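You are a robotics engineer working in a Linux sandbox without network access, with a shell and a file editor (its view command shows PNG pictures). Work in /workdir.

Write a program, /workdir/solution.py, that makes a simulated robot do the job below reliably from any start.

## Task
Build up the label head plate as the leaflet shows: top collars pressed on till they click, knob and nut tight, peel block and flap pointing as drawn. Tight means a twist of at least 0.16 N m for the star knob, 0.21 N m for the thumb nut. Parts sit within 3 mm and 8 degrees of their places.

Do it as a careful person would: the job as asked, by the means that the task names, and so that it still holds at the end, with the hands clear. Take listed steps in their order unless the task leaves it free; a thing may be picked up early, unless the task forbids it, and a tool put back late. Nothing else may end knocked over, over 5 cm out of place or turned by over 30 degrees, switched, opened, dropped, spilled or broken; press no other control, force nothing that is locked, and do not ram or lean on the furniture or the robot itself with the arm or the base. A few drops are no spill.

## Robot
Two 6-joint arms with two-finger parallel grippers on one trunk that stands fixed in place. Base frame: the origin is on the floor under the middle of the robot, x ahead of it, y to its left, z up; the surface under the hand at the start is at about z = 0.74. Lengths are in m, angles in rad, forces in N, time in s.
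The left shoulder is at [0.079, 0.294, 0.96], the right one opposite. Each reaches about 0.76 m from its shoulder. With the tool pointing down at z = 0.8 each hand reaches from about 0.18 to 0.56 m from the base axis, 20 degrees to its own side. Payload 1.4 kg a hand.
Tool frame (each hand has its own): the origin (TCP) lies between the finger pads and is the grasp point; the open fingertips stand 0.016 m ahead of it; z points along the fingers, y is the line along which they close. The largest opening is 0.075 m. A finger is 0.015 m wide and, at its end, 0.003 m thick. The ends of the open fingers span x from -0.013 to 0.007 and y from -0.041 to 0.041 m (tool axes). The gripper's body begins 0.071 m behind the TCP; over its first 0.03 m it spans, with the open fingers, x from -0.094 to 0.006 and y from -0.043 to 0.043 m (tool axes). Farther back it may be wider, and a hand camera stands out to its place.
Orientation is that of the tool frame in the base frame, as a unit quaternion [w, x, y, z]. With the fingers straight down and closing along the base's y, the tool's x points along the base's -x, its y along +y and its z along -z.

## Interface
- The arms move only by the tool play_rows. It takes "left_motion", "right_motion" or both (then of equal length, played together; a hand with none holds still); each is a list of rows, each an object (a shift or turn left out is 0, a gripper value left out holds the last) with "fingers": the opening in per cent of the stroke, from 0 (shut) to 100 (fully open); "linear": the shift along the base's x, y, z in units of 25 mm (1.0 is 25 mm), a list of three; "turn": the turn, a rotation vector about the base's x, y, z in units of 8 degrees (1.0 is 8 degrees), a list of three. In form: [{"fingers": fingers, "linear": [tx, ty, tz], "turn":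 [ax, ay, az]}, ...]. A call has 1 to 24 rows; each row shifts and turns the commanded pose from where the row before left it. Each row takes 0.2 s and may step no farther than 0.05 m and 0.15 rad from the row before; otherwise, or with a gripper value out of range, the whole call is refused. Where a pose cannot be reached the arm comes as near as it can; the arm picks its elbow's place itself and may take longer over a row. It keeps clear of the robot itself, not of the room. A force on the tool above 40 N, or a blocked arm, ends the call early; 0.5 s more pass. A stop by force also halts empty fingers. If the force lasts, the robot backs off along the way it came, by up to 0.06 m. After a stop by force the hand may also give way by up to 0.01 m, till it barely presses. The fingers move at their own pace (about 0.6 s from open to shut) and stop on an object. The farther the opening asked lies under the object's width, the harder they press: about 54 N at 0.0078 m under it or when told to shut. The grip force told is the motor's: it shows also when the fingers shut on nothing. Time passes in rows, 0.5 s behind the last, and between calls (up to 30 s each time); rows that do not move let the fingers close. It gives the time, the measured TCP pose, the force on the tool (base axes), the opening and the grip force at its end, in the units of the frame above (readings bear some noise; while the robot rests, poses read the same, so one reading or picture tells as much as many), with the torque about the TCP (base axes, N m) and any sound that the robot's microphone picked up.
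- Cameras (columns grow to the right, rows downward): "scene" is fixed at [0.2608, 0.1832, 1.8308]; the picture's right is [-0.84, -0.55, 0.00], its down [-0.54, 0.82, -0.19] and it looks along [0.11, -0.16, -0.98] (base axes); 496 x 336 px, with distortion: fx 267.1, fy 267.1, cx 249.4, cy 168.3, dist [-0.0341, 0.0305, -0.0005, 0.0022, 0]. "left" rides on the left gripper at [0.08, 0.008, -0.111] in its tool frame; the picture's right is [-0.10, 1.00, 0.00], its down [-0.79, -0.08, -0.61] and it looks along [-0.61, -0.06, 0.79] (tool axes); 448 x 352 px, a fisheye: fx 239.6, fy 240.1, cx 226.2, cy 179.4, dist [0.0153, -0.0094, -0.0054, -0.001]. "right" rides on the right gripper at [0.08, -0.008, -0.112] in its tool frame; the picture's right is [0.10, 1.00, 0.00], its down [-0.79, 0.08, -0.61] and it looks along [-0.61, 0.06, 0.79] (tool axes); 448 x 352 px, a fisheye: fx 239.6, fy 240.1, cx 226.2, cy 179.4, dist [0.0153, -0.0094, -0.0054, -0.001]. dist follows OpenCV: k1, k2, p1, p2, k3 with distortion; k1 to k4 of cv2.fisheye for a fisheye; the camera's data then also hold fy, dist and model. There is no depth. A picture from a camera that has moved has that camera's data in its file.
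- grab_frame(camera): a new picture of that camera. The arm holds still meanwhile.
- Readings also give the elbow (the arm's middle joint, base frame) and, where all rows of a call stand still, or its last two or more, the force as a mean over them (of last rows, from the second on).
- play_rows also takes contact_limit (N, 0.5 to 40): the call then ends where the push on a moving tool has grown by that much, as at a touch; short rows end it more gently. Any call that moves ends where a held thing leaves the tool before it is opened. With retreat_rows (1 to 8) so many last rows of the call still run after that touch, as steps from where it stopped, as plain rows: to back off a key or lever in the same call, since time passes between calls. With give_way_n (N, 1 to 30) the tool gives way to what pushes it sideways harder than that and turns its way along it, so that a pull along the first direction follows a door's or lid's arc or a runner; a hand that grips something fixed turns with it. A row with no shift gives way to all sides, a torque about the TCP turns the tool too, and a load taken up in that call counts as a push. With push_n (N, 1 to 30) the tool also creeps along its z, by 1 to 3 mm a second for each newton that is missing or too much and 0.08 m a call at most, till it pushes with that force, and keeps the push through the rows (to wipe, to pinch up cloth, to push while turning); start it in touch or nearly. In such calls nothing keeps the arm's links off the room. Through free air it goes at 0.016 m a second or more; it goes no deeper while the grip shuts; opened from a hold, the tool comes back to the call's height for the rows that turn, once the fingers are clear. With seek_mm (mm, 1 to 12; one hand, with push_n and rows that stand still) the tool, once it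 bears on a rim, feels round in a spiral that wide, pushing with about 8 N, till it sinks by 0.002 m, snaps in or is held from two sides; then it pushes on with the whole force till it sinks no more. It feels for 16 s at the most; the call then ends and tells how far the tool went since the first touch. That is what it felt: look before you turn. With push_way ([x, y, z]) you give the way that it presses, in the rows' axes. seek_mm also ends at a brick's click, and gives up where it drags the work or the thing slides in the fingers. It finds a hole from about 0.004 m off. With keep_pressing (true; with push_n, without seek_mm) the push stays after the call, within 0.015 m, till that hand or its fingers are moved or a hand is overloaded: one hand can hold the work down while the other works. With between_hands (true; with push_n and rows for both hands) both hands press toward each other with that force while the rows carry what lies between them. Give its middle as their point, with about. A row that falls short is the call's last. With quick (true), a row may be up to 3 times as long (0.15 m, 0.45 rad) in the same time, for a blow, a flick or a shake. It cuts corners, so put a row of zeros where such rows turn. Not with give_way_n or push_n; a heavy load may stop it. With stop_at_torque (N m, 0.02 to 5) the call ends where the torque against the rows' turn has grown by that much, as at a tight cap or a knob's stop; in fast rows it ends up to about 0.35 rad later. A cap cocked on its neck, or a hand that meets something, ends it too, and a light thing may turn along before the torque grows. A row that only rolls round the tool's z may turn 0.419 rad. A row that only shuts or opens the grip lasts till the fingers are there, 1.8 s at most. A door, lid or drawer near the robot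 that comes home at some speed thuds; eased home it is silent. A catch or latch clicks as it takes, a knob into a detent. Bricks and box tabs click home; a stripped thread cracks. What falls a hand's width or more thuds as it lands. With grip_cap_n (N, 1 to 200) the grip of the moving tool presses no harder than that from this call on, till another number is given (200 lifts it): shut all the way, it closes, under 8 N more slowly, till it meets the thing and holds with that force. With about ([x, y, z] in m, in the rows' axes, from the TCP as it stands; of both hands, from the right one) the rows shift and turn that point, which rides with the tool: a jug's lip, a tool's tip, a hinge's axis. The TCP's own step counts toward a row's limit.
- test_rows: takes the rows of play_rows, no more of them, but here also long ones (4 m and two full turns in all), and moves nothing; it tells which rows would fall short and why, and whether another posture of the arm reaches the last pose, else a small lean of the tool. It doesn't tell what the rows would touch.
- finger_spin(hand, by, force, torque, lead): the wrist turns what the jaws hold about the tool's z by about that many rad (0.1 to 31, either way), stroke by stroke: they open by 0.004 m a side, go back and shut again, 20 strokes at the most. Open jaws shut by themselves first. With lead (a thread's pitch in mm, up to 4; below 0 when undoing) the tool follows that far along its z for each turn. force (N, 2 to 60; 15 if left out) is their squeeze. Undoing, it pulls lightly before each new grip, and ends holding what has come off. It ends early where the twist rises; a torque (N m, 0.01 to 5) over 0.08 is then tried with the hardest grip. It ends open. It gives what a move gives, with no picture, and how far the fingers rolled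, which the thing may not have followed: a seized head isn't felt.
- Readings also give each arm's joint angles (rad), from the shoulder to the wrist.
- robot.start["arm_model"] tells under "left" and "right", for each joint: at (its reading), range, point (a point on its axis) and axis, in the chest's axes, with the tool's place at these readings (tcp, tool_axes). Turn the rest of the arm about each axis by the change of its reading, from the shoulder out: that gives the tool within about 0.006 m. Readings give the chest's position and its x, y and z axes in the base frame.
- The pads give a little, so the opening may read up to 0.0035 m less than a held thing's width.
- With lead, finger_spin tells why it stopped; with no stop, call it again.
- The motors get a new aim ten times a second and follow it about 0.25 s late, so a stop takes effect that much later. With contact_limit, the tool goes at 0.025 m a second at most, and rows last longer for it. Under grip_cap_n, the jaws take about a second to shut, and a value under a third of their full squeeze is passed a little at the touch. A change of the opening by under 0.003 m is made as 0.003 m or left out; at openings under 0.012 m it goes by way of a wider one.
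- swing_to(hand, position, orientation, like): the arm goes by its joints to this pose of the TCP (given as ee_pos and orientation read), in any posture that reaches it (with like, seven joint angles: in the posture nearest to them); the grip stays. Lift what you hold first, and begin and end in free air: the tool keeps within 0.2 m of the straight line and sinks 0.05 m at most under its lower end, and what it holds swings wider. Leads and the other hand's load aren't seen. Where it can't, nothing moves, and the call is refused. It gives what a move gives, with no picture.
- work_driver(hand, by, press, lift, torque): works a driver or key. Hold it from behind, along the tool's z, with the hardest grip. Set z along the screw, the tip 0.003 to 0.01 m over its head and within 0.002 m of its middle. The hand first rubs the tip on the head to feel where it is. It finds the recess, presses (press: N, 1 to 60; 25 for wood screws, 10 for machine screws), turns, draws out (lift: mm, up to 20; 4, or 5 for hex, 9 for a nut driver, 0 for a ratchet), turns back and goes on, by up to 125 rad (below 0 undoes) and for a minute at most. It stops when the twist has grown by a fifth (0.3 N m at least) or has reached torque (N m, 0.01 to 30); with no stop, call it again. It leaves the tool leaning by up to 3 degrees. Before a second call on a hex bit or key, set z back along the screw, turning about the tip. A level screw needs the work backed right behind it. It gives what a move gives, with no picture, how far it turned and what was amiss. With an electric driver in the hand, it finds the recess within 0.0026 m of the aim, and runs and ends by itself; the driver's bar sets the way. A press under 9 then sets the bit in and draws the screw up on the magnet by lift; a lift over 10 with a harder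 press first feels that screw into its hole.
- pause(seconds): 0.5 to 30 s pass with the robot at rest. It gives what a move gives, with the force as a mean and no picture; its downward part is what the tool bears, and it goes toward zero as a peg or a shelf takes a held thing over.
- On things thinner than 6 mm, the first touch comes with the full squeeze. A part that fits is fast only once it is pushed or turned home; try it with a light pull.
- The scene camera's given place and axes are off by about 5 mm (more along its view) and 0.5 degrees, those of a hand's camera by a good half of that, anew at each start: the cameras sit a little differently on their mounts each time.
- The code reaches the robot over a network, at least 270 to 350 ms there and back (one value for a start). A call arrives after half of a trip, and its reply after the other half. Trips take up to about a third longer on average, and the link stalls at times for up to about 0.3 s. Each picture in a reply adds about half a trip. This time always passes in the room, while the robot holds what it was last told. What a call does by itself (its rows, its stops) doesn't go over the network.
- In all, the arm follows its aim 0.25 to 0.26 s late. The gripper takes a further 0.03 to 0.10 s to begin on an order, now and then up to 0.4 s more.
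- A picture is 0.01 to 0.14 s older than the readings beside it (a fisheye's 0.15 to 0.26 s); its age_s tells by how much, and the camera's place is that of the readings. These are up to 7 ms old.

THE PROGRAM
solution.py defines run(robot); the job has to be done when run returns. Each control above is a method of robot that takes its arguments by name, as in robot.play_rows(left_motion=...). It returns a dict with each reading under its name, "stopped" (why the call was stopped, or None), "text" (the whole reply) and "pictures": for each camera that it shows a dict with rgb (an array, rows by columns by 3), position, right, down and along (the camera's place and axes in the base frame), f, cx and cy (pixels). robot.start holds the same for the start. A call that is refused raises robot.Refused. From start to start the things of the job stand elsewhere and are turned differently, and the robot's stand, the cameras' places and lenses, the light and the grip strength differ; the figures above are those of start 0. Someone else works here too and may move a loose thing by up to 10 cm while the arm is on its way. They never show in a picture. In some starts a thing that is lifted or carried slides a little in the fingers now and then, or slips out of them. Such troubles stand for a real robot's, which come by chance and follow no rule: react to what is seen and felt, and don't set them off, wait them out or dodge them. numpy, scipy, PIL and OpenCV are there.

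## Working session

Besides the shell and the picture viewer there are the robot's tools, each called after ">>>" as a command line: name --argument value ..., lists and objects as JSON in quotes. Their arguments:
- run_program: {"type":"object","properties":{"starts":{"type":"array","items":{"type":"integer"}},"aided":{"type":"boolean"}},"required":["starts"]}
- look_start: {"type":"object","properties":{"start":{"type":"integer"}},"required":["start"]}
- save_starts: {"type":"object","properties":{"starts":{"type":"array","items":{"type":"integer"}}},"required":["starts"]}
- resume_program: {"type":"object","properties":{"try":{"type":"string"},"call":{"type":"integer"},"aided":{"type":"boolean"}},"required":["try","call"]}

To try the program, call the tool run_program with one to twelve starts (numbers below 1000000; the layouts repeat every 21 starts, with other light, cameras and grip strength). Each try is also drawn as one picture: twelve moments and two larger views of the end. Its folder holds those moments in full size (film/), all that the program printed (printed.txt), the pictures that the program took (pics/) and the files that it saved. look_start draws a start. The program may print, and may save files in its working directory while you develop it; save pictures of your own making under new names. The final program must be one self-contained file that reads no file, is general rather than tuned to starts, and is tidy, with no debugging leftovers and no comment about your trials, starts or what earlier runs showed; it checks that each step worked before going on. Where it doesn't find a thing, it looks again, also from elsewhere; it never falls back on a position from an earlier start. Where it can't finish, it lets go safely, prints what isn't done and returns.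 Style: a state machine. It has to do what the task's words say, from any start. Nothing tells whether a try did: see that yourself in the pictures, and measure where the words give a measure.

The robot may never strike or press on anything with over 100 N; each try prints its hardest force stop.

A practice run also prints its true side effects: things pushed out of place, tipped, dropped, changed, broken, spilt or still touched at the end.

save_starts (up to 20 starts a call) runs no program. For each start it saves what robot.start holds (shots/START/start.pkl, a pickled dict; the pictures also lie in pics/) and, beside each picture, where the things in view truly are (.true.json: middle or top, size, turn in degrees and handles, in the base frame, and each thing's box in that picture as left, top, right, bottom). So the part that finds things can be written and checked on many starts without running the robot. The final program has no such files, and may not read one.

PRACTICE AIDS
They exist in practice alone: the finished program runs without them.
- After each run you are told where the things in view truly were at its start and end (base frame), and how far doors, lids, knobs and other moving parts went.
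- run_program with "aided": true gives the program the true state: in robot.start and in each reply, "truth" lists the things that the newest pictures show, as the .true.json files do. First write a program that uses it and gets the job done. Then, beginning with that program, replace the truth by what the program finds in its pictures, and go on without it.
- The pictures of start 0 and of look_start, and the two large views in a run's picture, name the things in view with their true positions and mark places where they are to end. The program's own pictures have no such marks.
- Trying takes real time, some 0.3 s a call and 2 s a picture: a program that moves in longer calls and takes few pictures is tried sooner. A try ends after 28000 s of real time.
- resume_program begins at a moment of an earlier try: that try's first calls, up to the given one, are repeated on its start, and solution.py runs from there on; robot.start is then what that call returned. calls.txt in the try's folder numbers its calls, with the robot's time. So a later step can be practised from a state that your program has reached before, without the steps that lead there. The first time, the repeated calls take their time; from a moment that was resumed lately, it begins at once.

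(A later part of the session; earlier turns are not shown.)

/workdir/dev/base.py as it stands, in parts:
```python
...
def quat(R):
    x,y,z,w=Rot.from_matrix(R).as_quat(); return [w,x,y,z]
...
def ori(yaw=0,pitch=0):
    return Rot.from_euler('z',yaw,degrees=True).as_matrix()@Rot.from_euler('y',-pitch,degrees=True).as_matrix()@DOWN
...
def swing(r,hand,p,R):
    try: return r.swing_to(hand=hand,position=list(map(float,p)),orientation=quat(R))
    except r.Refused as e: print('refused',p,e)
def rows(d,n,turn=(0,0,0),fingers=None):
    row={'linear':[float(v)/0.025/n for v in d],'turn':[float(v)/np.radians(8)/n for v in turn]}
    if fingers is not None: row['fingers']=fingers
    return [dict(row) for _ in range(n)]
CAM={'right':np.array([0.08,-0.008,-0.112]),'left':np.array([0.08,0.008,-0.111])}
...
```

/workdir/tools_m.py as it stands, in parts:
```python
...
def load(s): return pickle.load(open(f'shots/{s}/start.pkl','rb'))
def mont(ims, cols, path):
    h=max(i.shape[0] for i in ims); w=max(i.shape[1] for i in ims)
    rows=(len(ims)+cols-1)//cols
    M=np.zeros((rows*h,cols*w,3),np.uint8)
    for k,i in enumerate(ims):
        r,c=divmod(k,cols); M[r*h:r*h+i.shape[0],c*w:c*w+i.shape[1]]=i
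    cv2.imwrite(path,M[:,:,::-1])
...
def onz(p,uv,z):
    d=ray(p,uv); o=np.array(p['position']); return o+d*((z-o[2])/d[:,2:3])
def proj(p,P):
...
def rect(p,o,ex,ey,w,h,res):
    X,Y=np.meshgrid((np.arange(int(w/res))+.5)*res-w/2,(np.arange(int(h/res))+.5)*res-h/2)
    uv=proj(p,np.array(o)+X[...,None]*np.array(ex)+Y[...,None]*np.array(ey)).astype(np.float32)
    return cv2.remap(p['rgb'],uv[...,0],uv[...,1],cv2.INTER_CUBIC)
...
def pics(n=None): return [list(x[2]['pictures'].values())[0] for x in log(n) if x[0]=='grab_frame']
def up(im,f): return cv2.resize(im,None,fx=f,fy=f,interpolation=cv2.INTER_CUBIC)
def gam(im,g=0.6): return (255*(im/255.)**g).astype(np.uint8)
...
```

View /workdir/tmp/a.png

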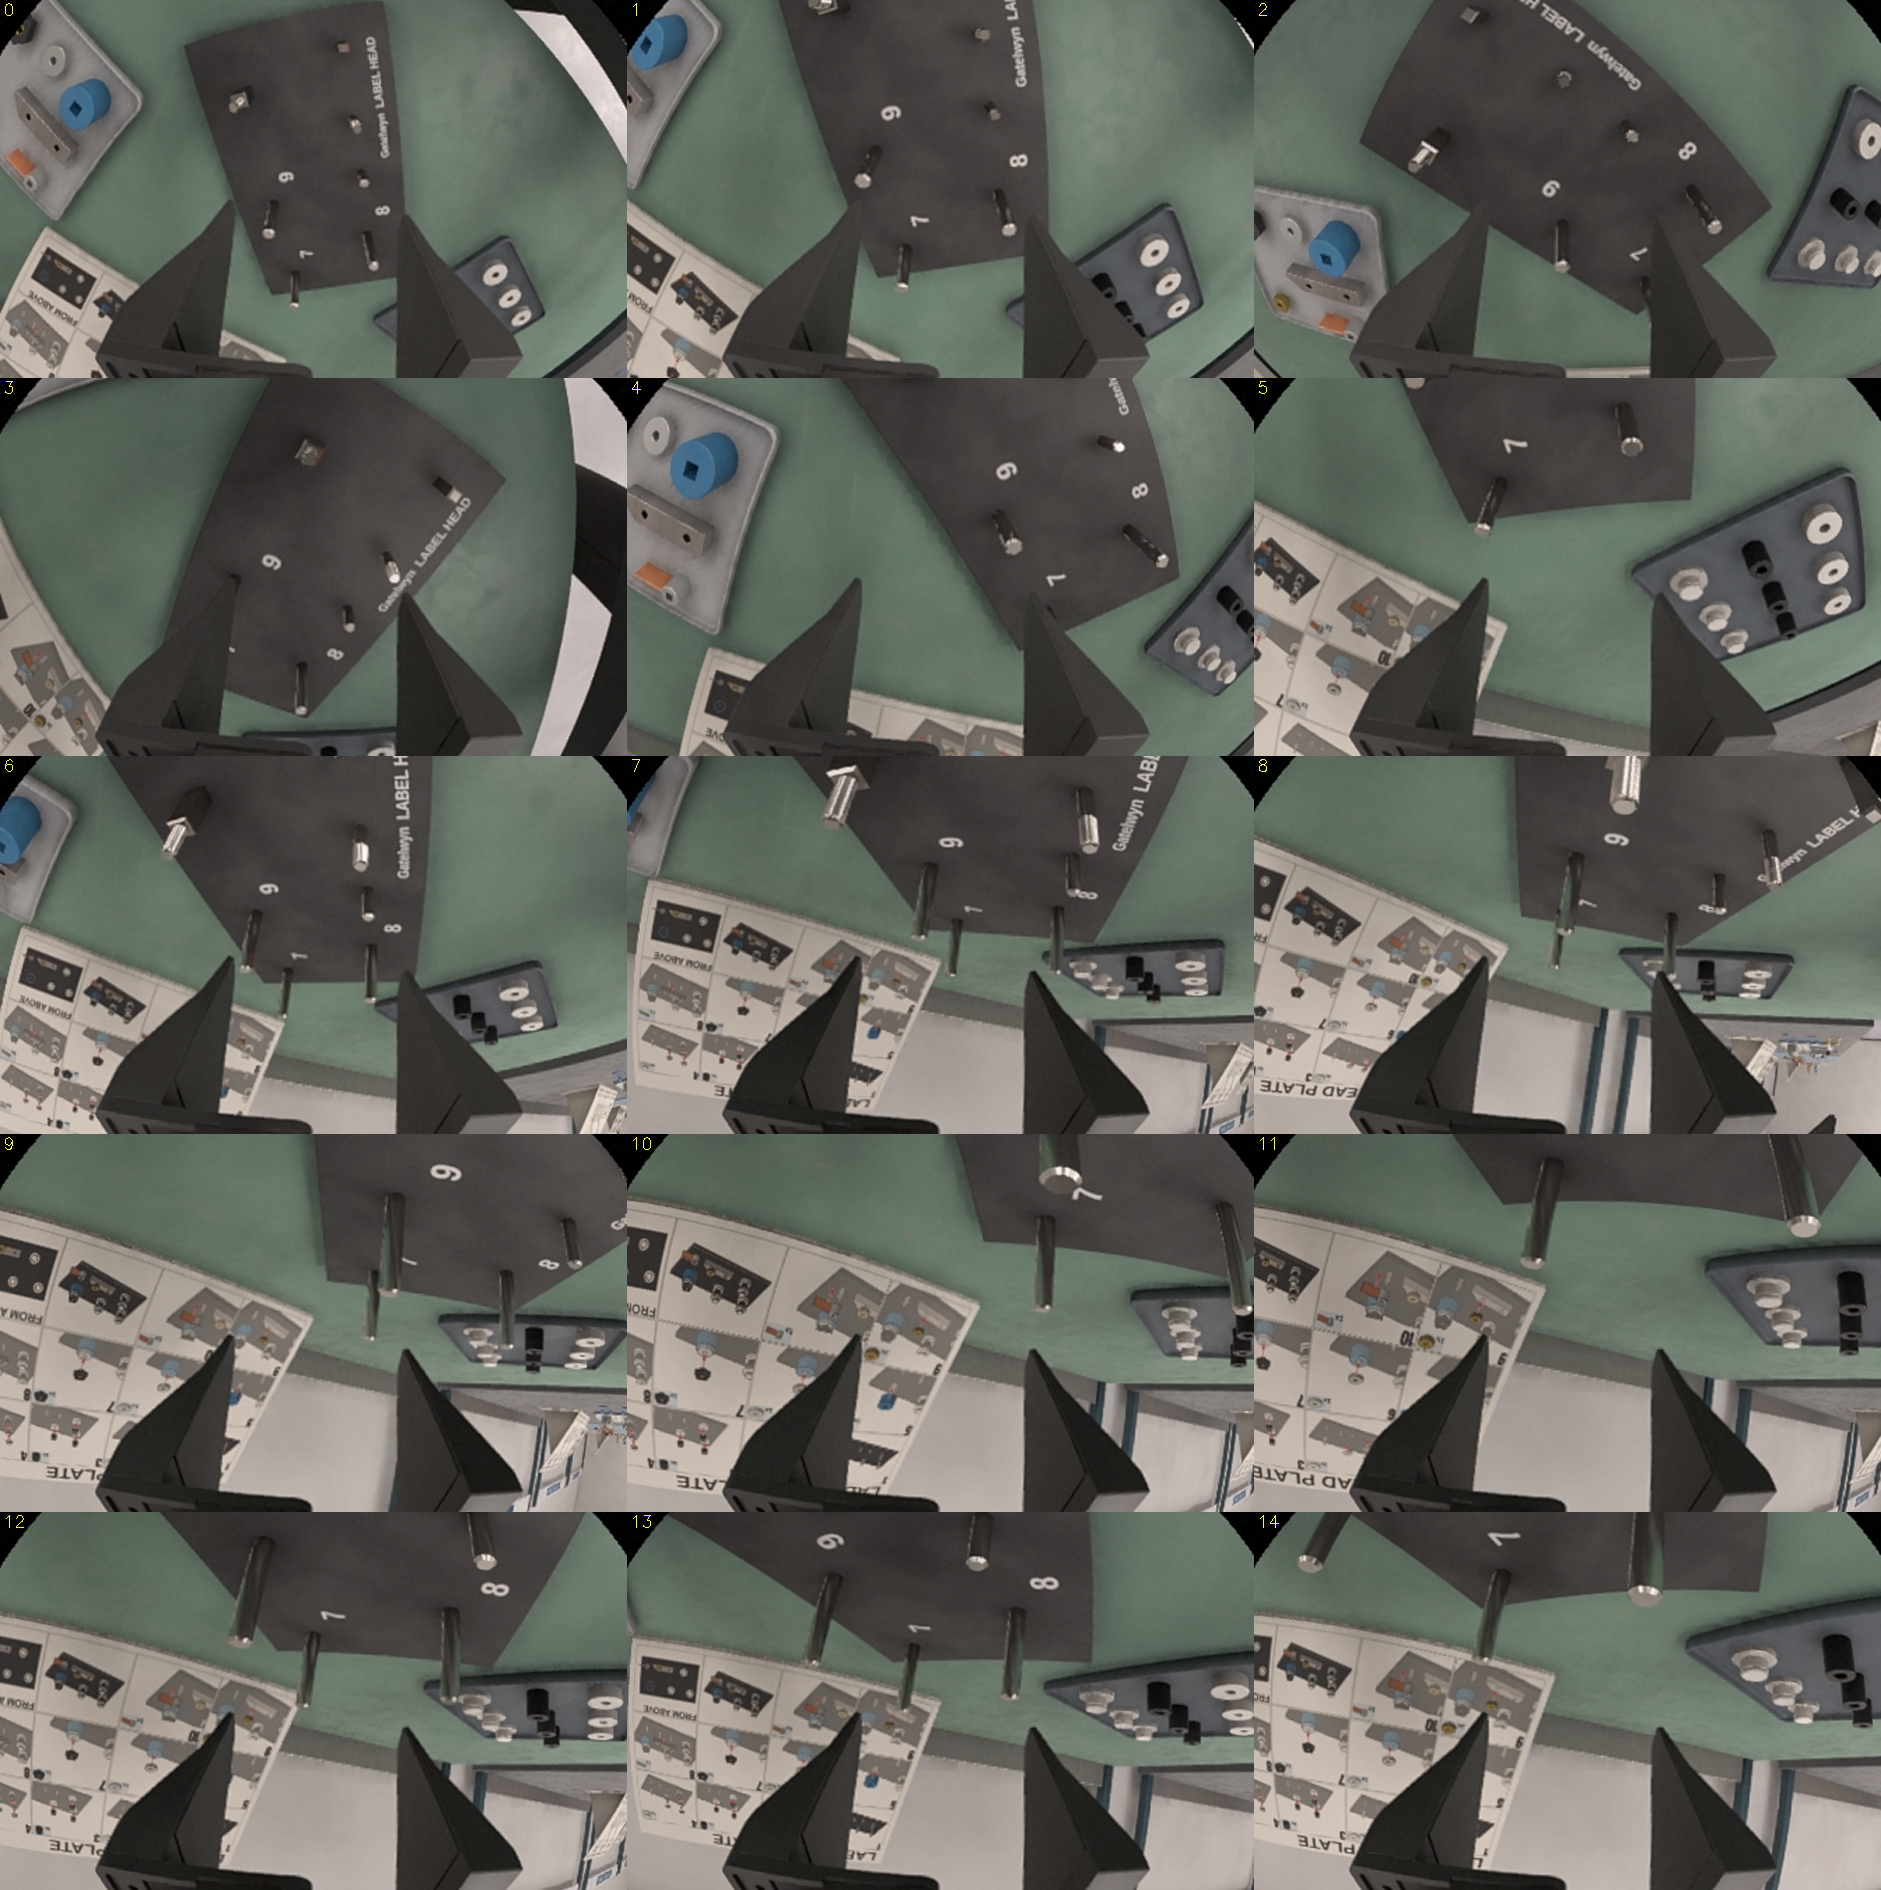

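View /workdir/tmp/b.png

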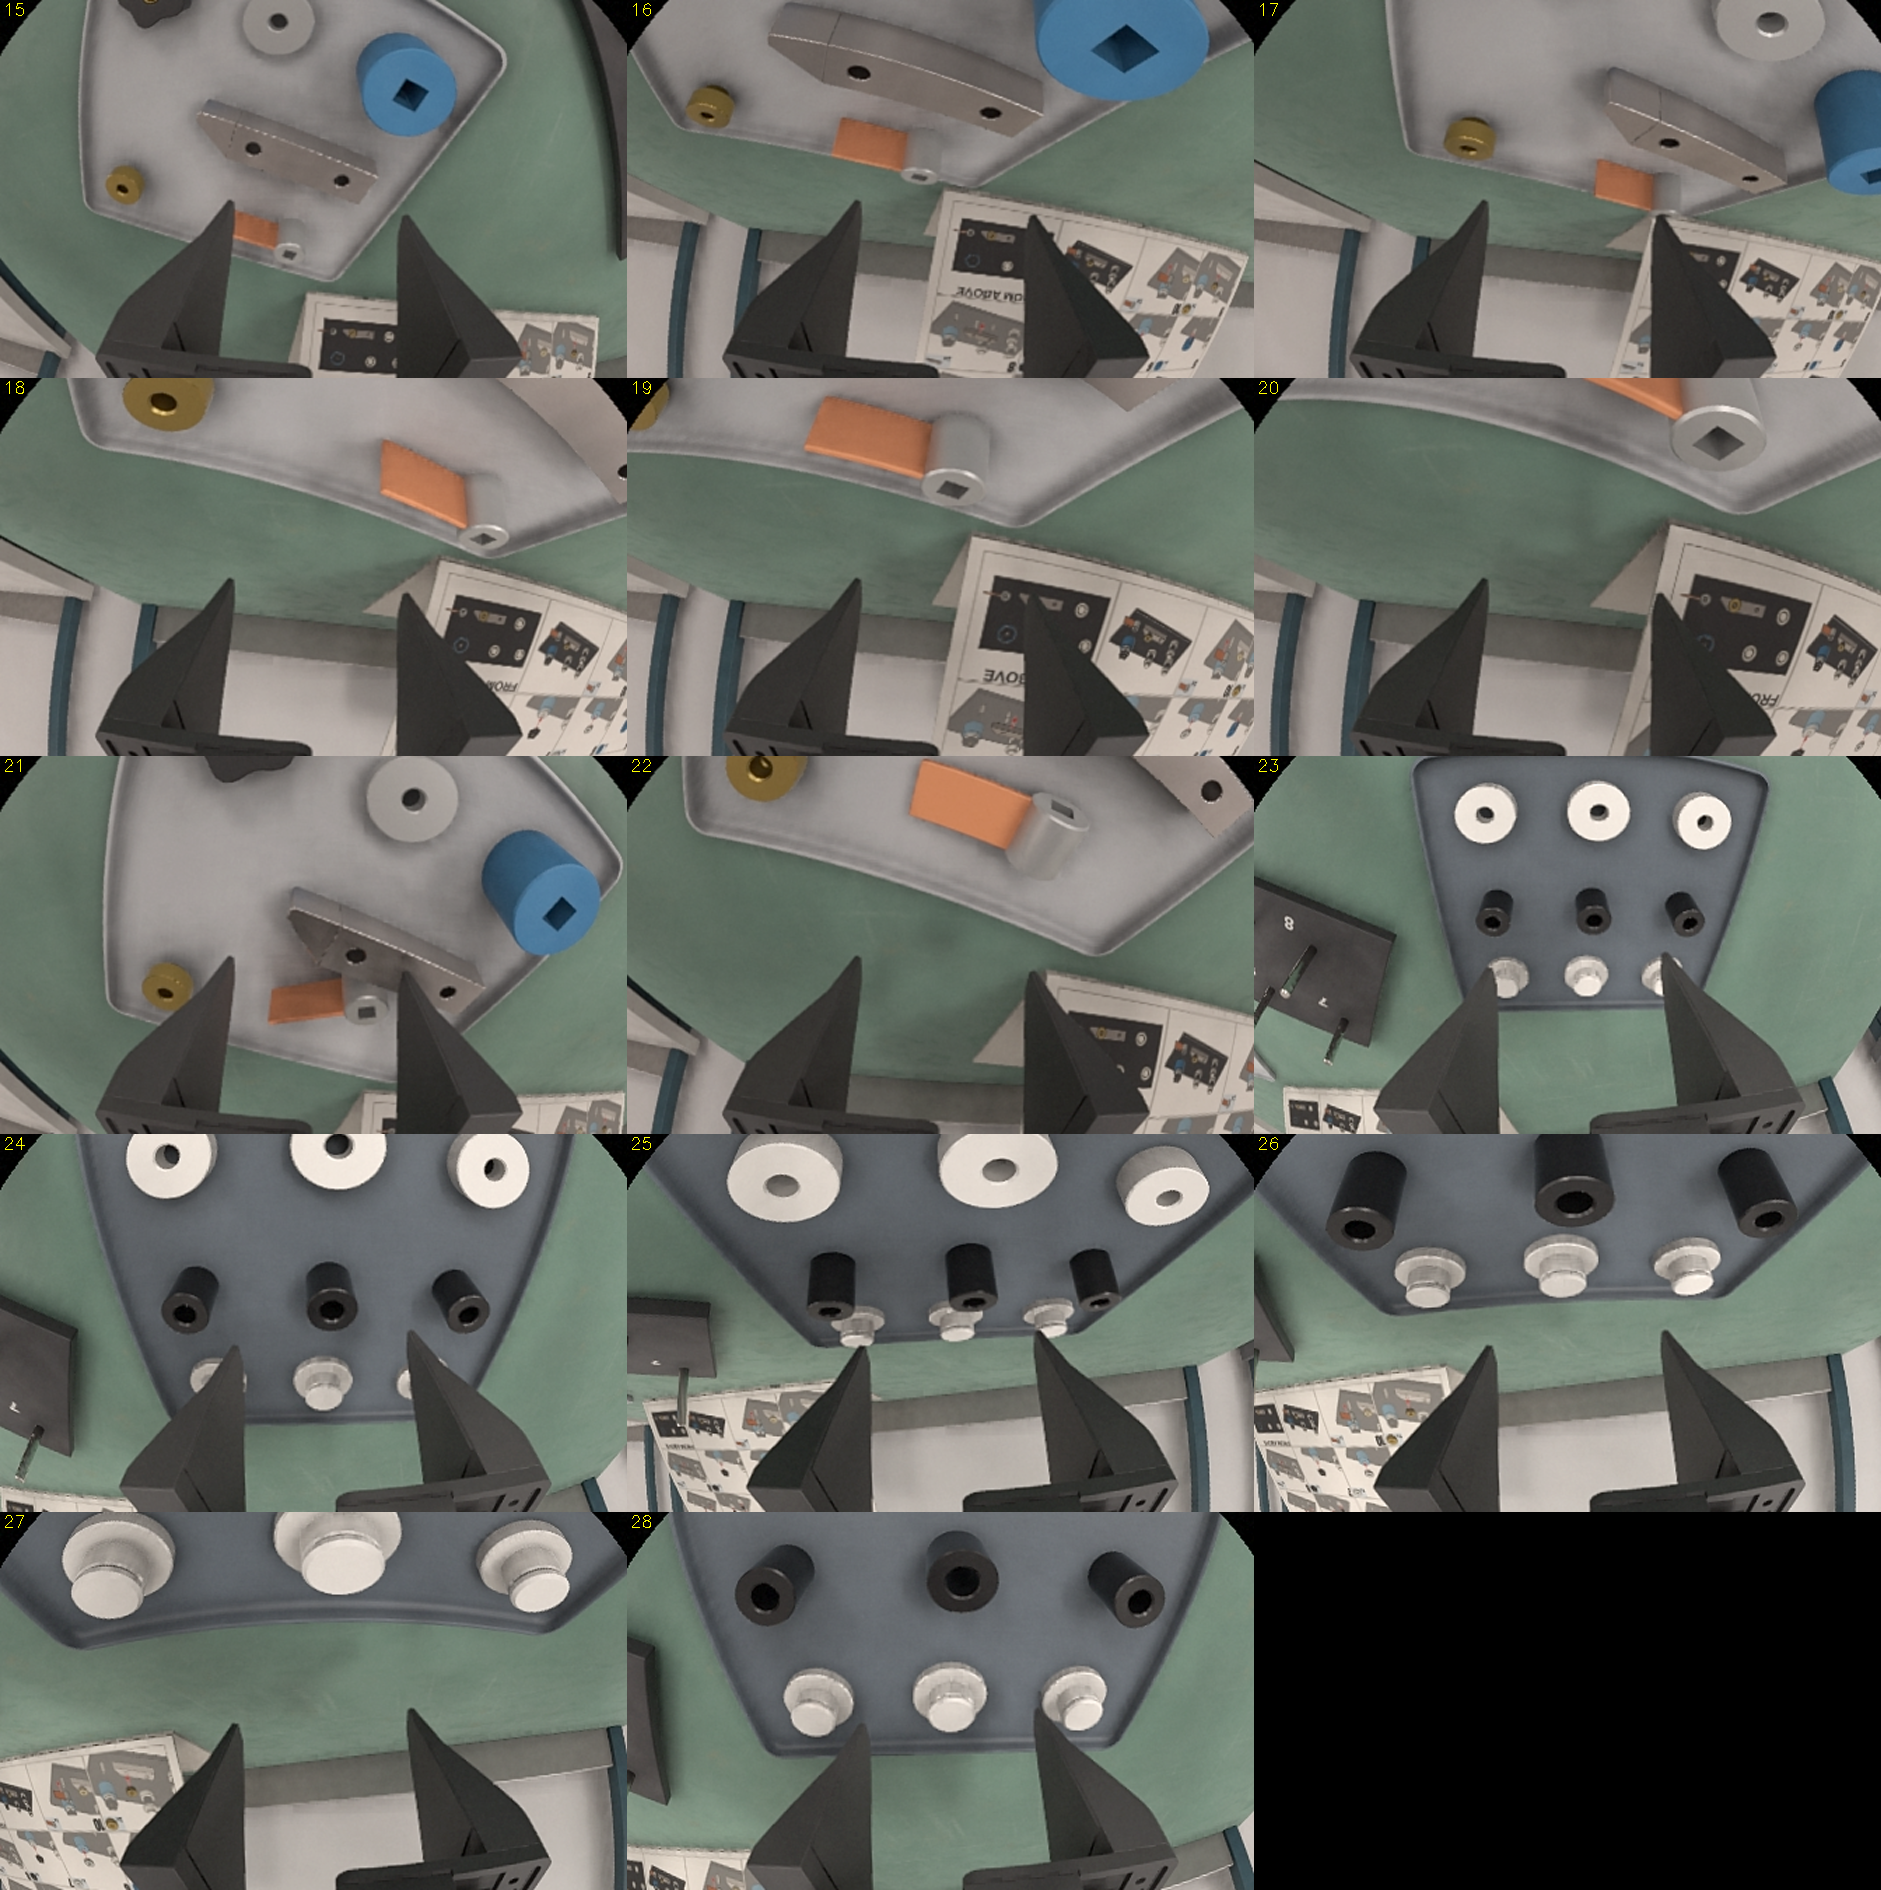

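```bash
cd /workdir
cat > dev/pf.py <<'E'
import sys; sys.path.insert(0,'/workdir')
from tools_m import *
from scipy.spatial.transform import Rotation as Rot
from scipy.optimize import least_squares
from scipy.ndimage import map_coordinates, gaussian_filter1d
np.set_printoptions(precision=3,suppress=True,linewidth=170)
def Rz(a): c,s=np.cos(a),np.sin(a); return np.array([[c,-s,0],[s,c,0],[0,0,1]])
def camR(p):
    R=np.stack([p['right'],p['down'],p['along']],1); u,_,v=np.linalg.svd(R); return u@v
def withpose(p,R,t):
    q=dict(p); q['position']=t; q['right'],q['down'],q['along']=R.T; return q
def toplate(p,xy,yaw):
    Q=Rz(np.radians(yaw)).T; return withpose(p,Q@camR(p),Q@(np.array(p['position'])-[xy[0],xy[1],0.74]))
def pert(p,x): return withpose(p,Rot.from_rotvec(x[3:]).as_matrix()@camR(p),np.array(p['position'])+x[:3])
def samp(im,uv):
    return cv2.remap(im,uv[...,0].astype(np.float32),uv[...,1].astype(np.float32),cv2.INTER_LINEAR,borderMode=cv2.BORDER_REPLICATE)
GR=np.array([[58,250],[70,232],[160,138],[172,138],[168,270],[280,270],[280,150],[294,148],[382,250],[360,352],[80,352]])
def valid(p,uv,side='right'):
    g=GR.copy()
    if side=='left': g=np.array([[78,250],[90,235],[162,144],[177,146],[178,262],[286,262],[286,138],[298,138],[388,236],[370,352],[100,352]])
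    m=np.zeros((352,448),np.uint8); cv2.circle(m,(226,179),240,1,-1); m[:3]=m[-3:]=0; m[:,:3]=m[:,-3:]=0
    cv2.fillPoly(m,[g],0); m=cv2.erode(m,np.ones((5,5),np.uint8))
    return samp(m.astype(np.float32),uv.reshape(-1,1,2))[:,0]>0.99
def outline(p,T,step=0.004):
    P=[];N=[];Z=[]
    c=np.array(p['position'])
    for n,h,l in (((1,0),.15,.085),((-1,0),.15,.085),((0,1),.085,.15),((0,-1),.085,.15)):
        n=np.array([*n,0.]); t=np.array([-n[1],n[0],0]); s=np.arange(-l+0.004,l-0.003,step)
        top=c@n<h
        P.append(n*h+s[:,None]*t+[0,0,T*top]); N.append(np.tile(n,(len(s),1))); Z.append(np.full(len(s),top))
    return np.vstack(P),np.vstack(N),np.concatenate(Z)
def edges(p,P,N,L,side='right'):
    uv=proj(p,P); t=proj(p,P+np.cross([0,0,1],N)*1e-3)-uv; t/=np.linalg.norm(t,axis=1)[:,None]
    n=np.stack([t[:,1],-t[:,0]],1); n*=np.sign(((proj(p,P+N*1e-3)-uv)*n).sum(1))[:,None]
    im=p['rgb'].astype(np.float32); f=im[...,1]-0.6*im[...,0]-0.4*im[...,2]
    if L<4: f=f+0.35*im[...,1]
    s=np.arange(-L-3,L+3.01,0.5)
    pr=np.mean([samp(f,uv[:,None]+s[None,:,None]*n[:,None]+k*t[:,None]) for k in(-1.5,-.5,.5,1.5)],0)
    g=gaussian_filter1d(pr,2,axis=1,order=1)*2
    k=g[:,6:-6].argmax(1)+6; i=np.arange(len(k)); a,b,c=g[i,k-1],g[i,k],g[i,k+1]
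    o=s[k]+0.25*(a-c)/np.minimum(a-2*b+c,-1e-6)
    m=uv+np.clip(o,-L,L)[:,None]*n
    ok=(b>2.5)&(abs(o)<L)&valid(p,m,side)&valid(p,uv,side)
    return m,n,ok
def fitplate(p0,T,side='right',blobs=None,Ls=(30,20,10,5,3,3)):
    x=np.zeros(6)
    for L in Ls:
        p=pert(p0,x); P,N,Z=outline(p,T); m,n,ok=edges(p,P,N,L,side)
        B=[] if blobs is None or L>5 else findblobs(p,blobs,T,side)
        def res(x):
            q=pert(p0,x); r=[((proj(q,P[ok])-m[ok])*n[ok]).sum(1)/(0.1*L+0.1),x/([0.015]*3+[0.1]*3)]
            for k,uv in B: r.append((proj(q,np.array([*blobs[k][:2],T]))-uv)/0.15)
            return np.concatenate(r)
        s=least_squares(res,x,loss='cauchy',x_scale=[0.001]*3+[0.005]*3); x=s.x
    return pert(p0,x),x,(P[ok],Z[ok],m[ok],n[ok],B),s
def findblobs(p,blobs,T,side):
    out=[]
    for k,(x,y,w,h) in enumerate(blobs):
        if not valid(p,proj(p,np.array([[x+a*w/2,y+b*h/2,T] for a in(-1,1) for b in(-1,1)])),side).all(): continue
        im=rect(p,[x,y,T],[1,0,0],[0,1,0],w,h,0.0004).astype(float).mean(2)
        rim=np.concatenate([im[0],im[-1],im[:,0],im[:,-1]]); bg=np.median(rim)
        if np.abs(rim-bg).max()>0.3*(im.max()-bg): continue
        W=np.clip(im-bg-0.1*(im.max()-bg),0,None); Y,X=np.mgrid[:im.shape[0],:im.shape[1]]
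        c=np.array([((X+.5)*W).sum(),((Y+.5)*W).sum()])/W.sum()*0.0004-[w/2,h/2]
        out.append((k,proj(p,np.array([x+c[0],y+c[1],T]))))
    return out
E
python3 -c "
from dev.pf import *
P=pics(7)[:7]
ims=[]
for i,p in enumerate(P):
    q,x,(A,Z,m,n,B),s=fitplate(toplate(p,(0.424,-0.135),-139),0.010)
    print(i,x[:3]*1000,np.degrees(x[3:]),len(A),np.median(abs(s.fun))*0.4)
    ims.append(gam(rect(q,[0,0,0.01],[1,0,0],[0,-1,0],0.32,0.2,0.0005),0.7))
mont(ims[:6],3,'tmp/a.png')
"
```

```text
0 [ 2.351  6.742 -7.018] [-0.233  1.271  5.014] 174 0.07108879545240086
1 [ 3.506  8.621 -7.664] [-0.11   1.226  4.859] 118 0.058580082493028
2 [ 9.575  3.597 -6.003] [-0.134  1.149  5.066] 162 0.05415525752290343
3 [-4.804  5.47  -7.392] [-0.048  1.135  4.915] 160 0.07377304377478318
4 [ 7.476  7.233 -6.917] [-0.102  1.462  4.989] 131 0.06434500126573334
5 [ 3.37   8.711 -6.735] [1.332 0.253 5.329] 90 0.048408753551370046
6 [ 4.601  8.2   -4.342] [2.241 0.063 5.092] 142 0.048761544495451295
```

View /workdir/tmp/a.png

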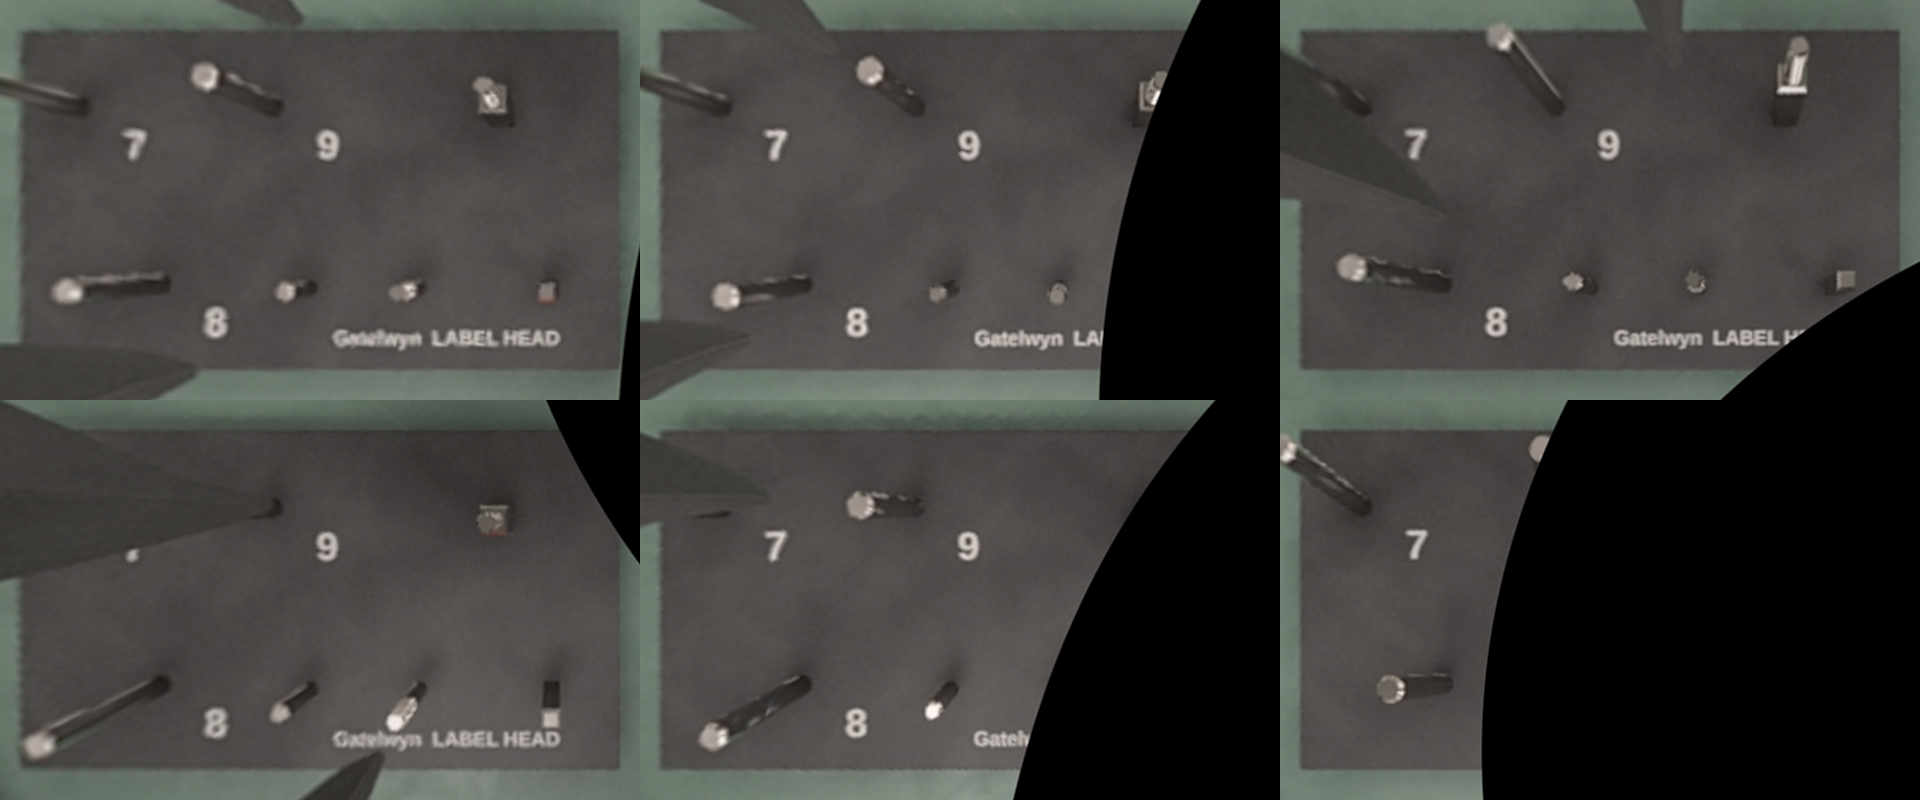

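```bash
cd /workdir; cat dev/base.py - > solution.py <<'E'
def main(r):
    rng=np.random.default_rng(1)
    pl=[t for t in r.start['truth'] if 'plate' in t['name']][0]
    c=np.array(pl['centre']); c[2]=0.75
    for H,sh in (('right',-0.3),('left',0.3)):
        n=0
        if H=='left': swing(r,'right',[0.25,-0.5,0.98],ori())
        else: swing(r,'left',[0.25,0.5,0.98],ori())
        for it in range(300):
            az=np.degrees(np.arctan2(c[1]-sh,c[0]-0.06))
            yaw=az+rng.uniform(-80,80); t=rng.uniform(-10,35)
            R=ori(yaw,t)@Rot.from_euler('x',rng.uniform(-20,20),degrees=True).as_matrix()
            look=R@np.array([-0.25,0,0.97]); d=rng.uniform(0.24,0.36)
            p=c+[*rng.uniform(-0.05,0.05,2),0]-look*d-R@CAM[H]
            if p[2]<0.875 or p[0]<0.27: continue
            try: r.swing_to(hand=H,position=list(map(float,p)),orientation=quat(R))
            except r.Refused: continue
            r.pause(seconds=0.5); r.grab_frame(camera=H); n+=1
            if n%3==0:
                for s in (1,-1):
                    d=rng.normal(size=3); d*=0.008/np.linalg.norm(d)
                    r.play_rows(**{H+'_motion':rows(d,1,turn=rng.normal(size=3)*0.02)+rows([0,0,0],2)}); r.grab_frame(camera=H)
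            if n>=21: break
E
```

```text
(no output)
```

>>> run_program --starts '[2,6]' --aided true

```text
start 2: the program ran to its end; ended at 224 s after 246 calls; force stops 0; side effects: none; picture: runs/008_start2/film.png
truly, at the start (base frame, m): label head plate middle [0.424, -0.135, 0.774], turned -139.0 degrees; flat collar middle [0.456, 0.263, 0.75], turned -107.0 degrees; guide roller middle [0.522, 0.243, 0.757], turned -107.0 degrees; flat collar middle [0.438, 0.199, 0.75], turned -107.0 degrees; guide roller middle [0.503, 0.18, 0.757], turned -107.0 degrees; flat collar middle [0.419, 0.136, 0.75], turned -107.0 degrees; guide roller middle [0.484, 0.117, 0.757], turned -107.0 degrees; drive roller middle [0.453, -0.375, 0.761], turned -114.0 degrees; clamp disc middle [0.427, -0.436, 0.748], turned -114.0 degrees; peel block middle [0.501, -0.435, 0.753], turned -114.0 degrees; wipe-down flap middle [0.565, -0.453, 0.757], turned -114.0 degrees; clip-on collar middle [0.587, 0.224, 0.753], turned -17.0 degrees; clip-on collar middle [0.568, 0.161, 0.753], turned -17.0 degrees; clip-on collar middle [0.549, 0.097, 0.753], turned -17.0 degrees; star knob middle [0.402, -0.492, 0.753], turned -24.0 degrees; thumb nut middle [0.521, -0.549, 0.752], turned -24.0 degrees
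truly, at the end (base frame, m): label head plate middle [0.424, -0.135, 0.774], turned -139.0 degrees; flat collar middle [0.456, 0.263, 0.75], turned -107.0 degrees; guide roller middle [0.522, 0.243, 0.757], turned -107.0 degrees; flat collar middle [0.438, 0.199, 0.75], turned -107.0 degrees; guide roller middle [0.503, 0.18, 0.757], turned -107.0 degrees; flat collar middle [0.419, 0.136, 0.75], turned -107.0 degrees; guide roller middle [0.484, 0.117, 0.757], turned -107.0 degrees; drive roller middle [0.453, -0.375, 0.761], turned -114.0 degrees; clamp disc middle [0.427, -0.436, 0.748], turned -114.0 degrees; peel block middle [0.501, -0.435, 0.753], turned -114.0 degrees; wipe-down flap middle [0.565, -0.453, 0.757], turned -114.0 degrees; clip-on collar middle [0.587, 0.224, 0.753], turned -17.0 degrees; clip-on collar middle [0.568, 0.161, 0.753], turned -17.0 degrees; clip-on collar middle [0.549, 0.097, 0.753], turned -17.0 degrees; star knob middle [0.402, -0.492, 0.753], turned -24.0 degrees; thumb nut middle [0.521, -0.549, 0.752], turned -24.0 degrees

start 6: the program ran to its end; ended at 229 s after 263 calls; force stops 0; side effects: none; picture: runs/008_start6/film.png
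truly, at the start (base frame, m): label head plate middle [0.525, 0.066, 0.774], turned -90.0 degrees; flat collar middle [0.495, 0.459, 0.75], turned -95.0 degrees; guide roller middle [0.563, 0.453, 0.757], turned -95.0 degrees; flat collar middle [0.489, 0.394, 0.75], turned -95.0 degrees; guide roller middle [0.557, 0.387, 0.757], turned -95.0 degrees; flat collar middle [0.483, 0.328, 0.75], turned -95.0 degrees; guide roller middle [0.551, 0.322, 0.757], turned -95.0 degrees; drive roller middle [0.486, -0.227, 0.761], turned -78.0 degrees; clamp disc middle [0.501, -0.291, 0.748], turned -78.0 degrees; peel block middle [0.56, -0.247, 0.753], turned -78.0 degrees; wipe-down flap middle [0.623, -0.224, 0.757], turned -78.0 degrees; clip-on collar middle [0.631, 0.447, 0.753], turned -5.0 degrees; clip-on collar middle [0.625, 0.381, 0.753], turned -5.0 degrees; clip-on collar middle [0.619, 0.316, 0.753], turned -5.0 degrees; star knob middle [0.514, -0.352, 0.753], turned 12.0 degrees; thumb nut middle [0.644, -0.328, 0.752], turned 12.0 degrees
truly, at the end (base frame, m): label head plate middle [0.525, 0.066, 0.774], turned -90.0 degrees; flat collar middle [0.495, 0.459, 0.75], turned -95.0 degrees; guide roller middle [0.563, 0.453, 0.757], turned -95.0 degrees; flat collar middle [0.489, 0.394, 0.75], turned -95.0 degrees; guide roller middle [0.557, 0.387, 0.757], turned -95.0 degrees; flat collar middle [0.483, 0.328, 0.75], turned -95.0 degrees; guide roller middle [0.551, 0.322, 0.757], turned -95.0 degrees; drive roller middle [0.486, -0.227, 0.761], turned -78.0 degrees; clamp disc middle [0.501, -0.291, 0.748], turned -78.0 degrees; peel block middle [0.56, -0.247, 0.753], turned -78.0 degrees; wipe-down flap middle [0.623, -0.224, 0.757], turned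 -78.0 degrees; clip-on collar middle [0.631, 0.447, 0.753], turned -5.0 degrees; clip-on collar middle [0.625, 0.381, 0.753], turned -5.0 degrees; clip-on collar middle [0.619, 0.316, 0.753], turned -5.0 degrees; star knob middle [0.514, -0.352, 0.753], turned 12.0 degrees; thumb nut middle [0.644, -0.328, 0.752], turned 12.0 degrees
```

```bash
cd /workdir; cat >> dev/pf.py <<'E'
def views(path):
    L=pickle.load(open(path+'/log.pkl','rb')); out=[]; last=None
    for n,k,r in L:
        if 't' in r: last=r
        if n=='grab_frame': out.append((k['camera'],r['pictures'][k['camera']],last))
    return out,L[0][2]
BL=np.array([[-0.0925,0.028,.022,.024],[0.004,0.0275,.022,.024],[-0.052,-0.061,.022,.024]])
E
cat > dev/cal1.py <<'E'
from dev.pf import *
out={}
for s,xy,yaw in ((2,(0.424,-0.135),-139),(6,(0.525,0.066),-90)):
    V,st=views(f'runs/008_start{s}'); R=[]
    for h,p,rd in V:
        p0=toplate(p,xy,yaw)
        q,x,(A,Z,m,n,B),sol=fitplate(p0,0.010,h,BL)
        R.append(dict(h=h,p=p,p0=p0,q=q,x=x,A=A,Z=Z,m=m,n=n,B=B,rd=rd))
        print(s,h,(x[:3]*1000).round(1),np.degrees(x[3:]).round(2),len(A),(~Z).sum(),len(B),round(np.median(abs(sol.fun))*0.4,2))
    out[s]=(R,st)
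pickle.dump(out,open('tmp/cal1.pkl','wb'))
E
python3 -m dev.cal1 | awk 'NR%3==0'
```

```text
2 right [ 7.1  4.1 -6.3] [ 2.24 -0.08  5.08] 188 88 3 0.07
2 right [ 9.6 -1.5 -3.7] [-0.77 -0.78  4.5 ] 156 19 2 0.06
2 right [ 9.3  2.8 -4.7] [ 1.26 -1.23  4.73] 164 43 3 0.06
2 right [-8.4  3.6 -7.9] [0.3  3.44 4.3 ] 164 36 3 0.1
2 right [11.7 -2.3 -6.8] [ 1.02 -1.79  4.7 ] 212 74 3 0.06
2 right [10.9 -0.5 -5.4] [0.31 0.44 5.11] 196 59 3 0.06
2 right [-7.5  6.3 -3. ] [2.11 1.2  5.07] 164 0 3 0.08
2 right [-8.5  1.9 -5.2] [ 0.48 -0.35  5.27] 139 0 3 0.08
2 right [ 2.9  7.4 -5.7] [3.06 1.39 4.77] 185 0 2 0.06
2 right [-0.2  7.3 -4.2] [2.41 0.96 5.12] 153 0 3 0.07
2 right [-1.7  8.9 -9.1] [-0.06  1.93  4.79] 140 0 2 0.07
2 left [10.8 -4.  -3.5] [0.59 2.12 0.71] 139 45 1 0.08
2 left [ 4.3 -3.5 -2.2] [0.09 1.73 1.26] 162 52 3 0.06
2 left [ 3.7  3.2 -7.2] [0.51 1.85 0.6 ] 157 53 3 0.07
2 left [ 4.6 -0.4 -0.9] [-0.53  2.4   0.17] 209 101 3 0.08
2 left [ 7.5  3.1 -7.5] [0.67 1.98 0.39] 167 25 3 0.07
2 left [ 5.9  2.1 -4.5] [0.49 1.81 0.96] 227 74 3 0.04
2 left [ 7.7  0.1 -5.8] [0.68 2.02 0.56] 200 66 3 0.06
2 left [ 7.3  3.2 -4.3] [0.02 2.22 0.76] 223 74 3 0.08
2 left [ 4.3  4.2 -8.5] [0.21 2.1  0.37] 157 53 3 0.05
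2 left [10.2 -3.8 -3.1] [0.57 2.2  0.69] 161 56 3 0.08
2 left [ 6.   1.8 -3.3] [-0.1   2.41  0.59] 190 74 2 0.06
2 left [10.2 -3.3 -5.6] [0.86 2.1  0.48] 147 35 1 0.05
6 right [ -7.3 -11.1  -4.4] [ 3.66  0.28 -0.03] 227 74 3 0.05
6 right [-0.9 -6.9  2.4] [ 3.69 -0.56 -0.15] 158 0 3 0.05
6 right [-2.8 -9.  -3.1] [ 3.86 -0.49 -0.3 ] 203 92 3 0.06
6 right [ -5.8 -10.2  -4.4] [ 3.77 -0.14 -0.49] 140 0 2 0.04
6 right [ -5.4 -10.5  -3.3] [3.73 0.23 0.05] 206 105 3 0.06
6 right [ -6.7 -11.   -6.7] [ 4.04 -0.67 -0.22] 205 74 3 0.07
6 right [-4.3 -8.9 -5.2] [ 3.75 -0.19 -0.45] 203 60 3 0.07
6 right [-2.  -7.   1.8] [ 3.65 -0.37 -0.11] 152 0 3 0.05
6 right [-2.  -6.9  5.2] [ 3.58 -0.57 -0.26] 170 3 3 0.07
6 right [ -3.6 -10.    0.6] [ 3.63 -0.   -0.25] 151 52 3 0.07
6 right [-2.9 -8.8 -2.9] [ 3.77 -0.18 -0.51] 174 65 3 0.06
6 right [-3.8 -7.3  5. ] [ 3.65 -0.4   0.07] 156 0 3 0.06
6 left [-0.4 -8.3 -2.3] [-1.23 -0.74  2.94] 162 4 3 0.08
6 left [-4.1  4.6 -1.8] [ 0.31 -1.74  3.09] 175 49 3 0.06
6 left [ 2.8 -6.6 -4.1] [-0.85 -1.55  2.8 ] 146 41 2 0.05
6 left [ 3.2  1.1 -5.9] [ 0.85 -2.18  2.54] 225 74 3 0.06
6 left [ 2.6  0.2 -5.1] [ 0.13 -2.22  2.57] 134 0 2 0.04
6 left [ -0.2 -11.2  -6.9] [-1.01 -1.05  3.02] 127 0 2 0.08
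6 left [ 2.6  0.8 -0.9] [-0.34 -2.02  2.36] 170 27 3 0.05
6 left [ 4.5 -8.5 -8.7] [-0.23 -1.64  2.92] 139 50 1 0.08
6 left [0.1 1.5 0.8] [-0.17 -2.37  2.29] 221 74 2 0.06
6 left [ 4.3 -0.2 -3.7] [-0.19 -1.56  2.85] 158 8 2 0.07
6 left [ 4.1 -7.5 -5.2] [-0.56 -1.71  2.85] 190 58 3 0.08
```

```bash
cd /workdir; cat > dev/cal2.py <<'E'
from dev.pf import *
from scipy.sparse import lil_matrix
D=pickle.load(open('tmp/cal1.pkl','rb'))
new={}
for s in D:
  for h in('right','left'):
    R=[r for r in D[s][0] if r['h']==h]
    def one(g,r,x):
        q=pert(r['p0'],x); A=r['A'].copy(); A[:,2]=g[0]*r['Z']
        res=[(((proj(q,A)-r['m'])*r['n']).sum(1)+np.where(r['Z'],g[1],g[2]))/0.2]
        for k,uv in r['B']: res.append((proj(q,np.array([*g[3+2*k:5+2*k],g[0]]))-uv)/0.1)
        return np.concatenate(res)
    g0=np.r_[0.010,0,0,BL[:,:2].ravel()]; ng=len(g0)
    x0=np.r_[g0,np.concatenate([r['x'] for r in R])]
    ns=[len(one(g0,r,r['x'])) for r in R]; S=lil_matrix((sum(ns),len(x0))); o=0
    for i,n in enumerate(ns): S[o:o+n,:ng]=1; S[o:o+n,ng+6*i:ng+6*i+6]=1; o+=n
    f=lambda x:np.concatenate([one(x[:ng],r,x[ng+6*i:ng+6*i+6]) for i,r in enumerate(R)])
    sol=least_squares(f,x0,jac_sparsity=S,loss='cauchy',x_scale='jac',max_nfev=40)
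    print(s,h,'T',sol.x[0]*1000,'bias',sol.x[1:3],sol.x[3:ng]*1000,np.median(abs(sol.fun)))
    for i,r in enumerate(R): r['x']=sol.x[ng+6*i:ng+6*i+6]; r['q']=pert(r['p0'],r['x'])
pickle.dump(D,open('tmp/cal2.pkl','wb'))
E
time python3 -m dev.cal2
```

```text
2 right T 10.068820235928143 bias [-0.044 -0.004] [-91.989  28.818   4.208  27.496 -51.923 -61.239] 0.30587569282011656
2 left T 10.036336365563875 bias [-0.022  0.006] [-91.417  29.573   4.753  28.128 -51.629 -60.552] 0.29961130655855167
6 right T 10.0540232851467 bias [-0.04   0.028] [-92.226  29.438   4.156  27.943 -51.939 -60.978] 0.28971884119265207
6 left T 10.00514560926864 bias [ 0.006 -0.021] [-91.253  29.433   5.249  27.938 -51.422 -61.178] 0.300004853444624
real	0m15.453s
user	0m15.270s
sys	0m0.269s
```

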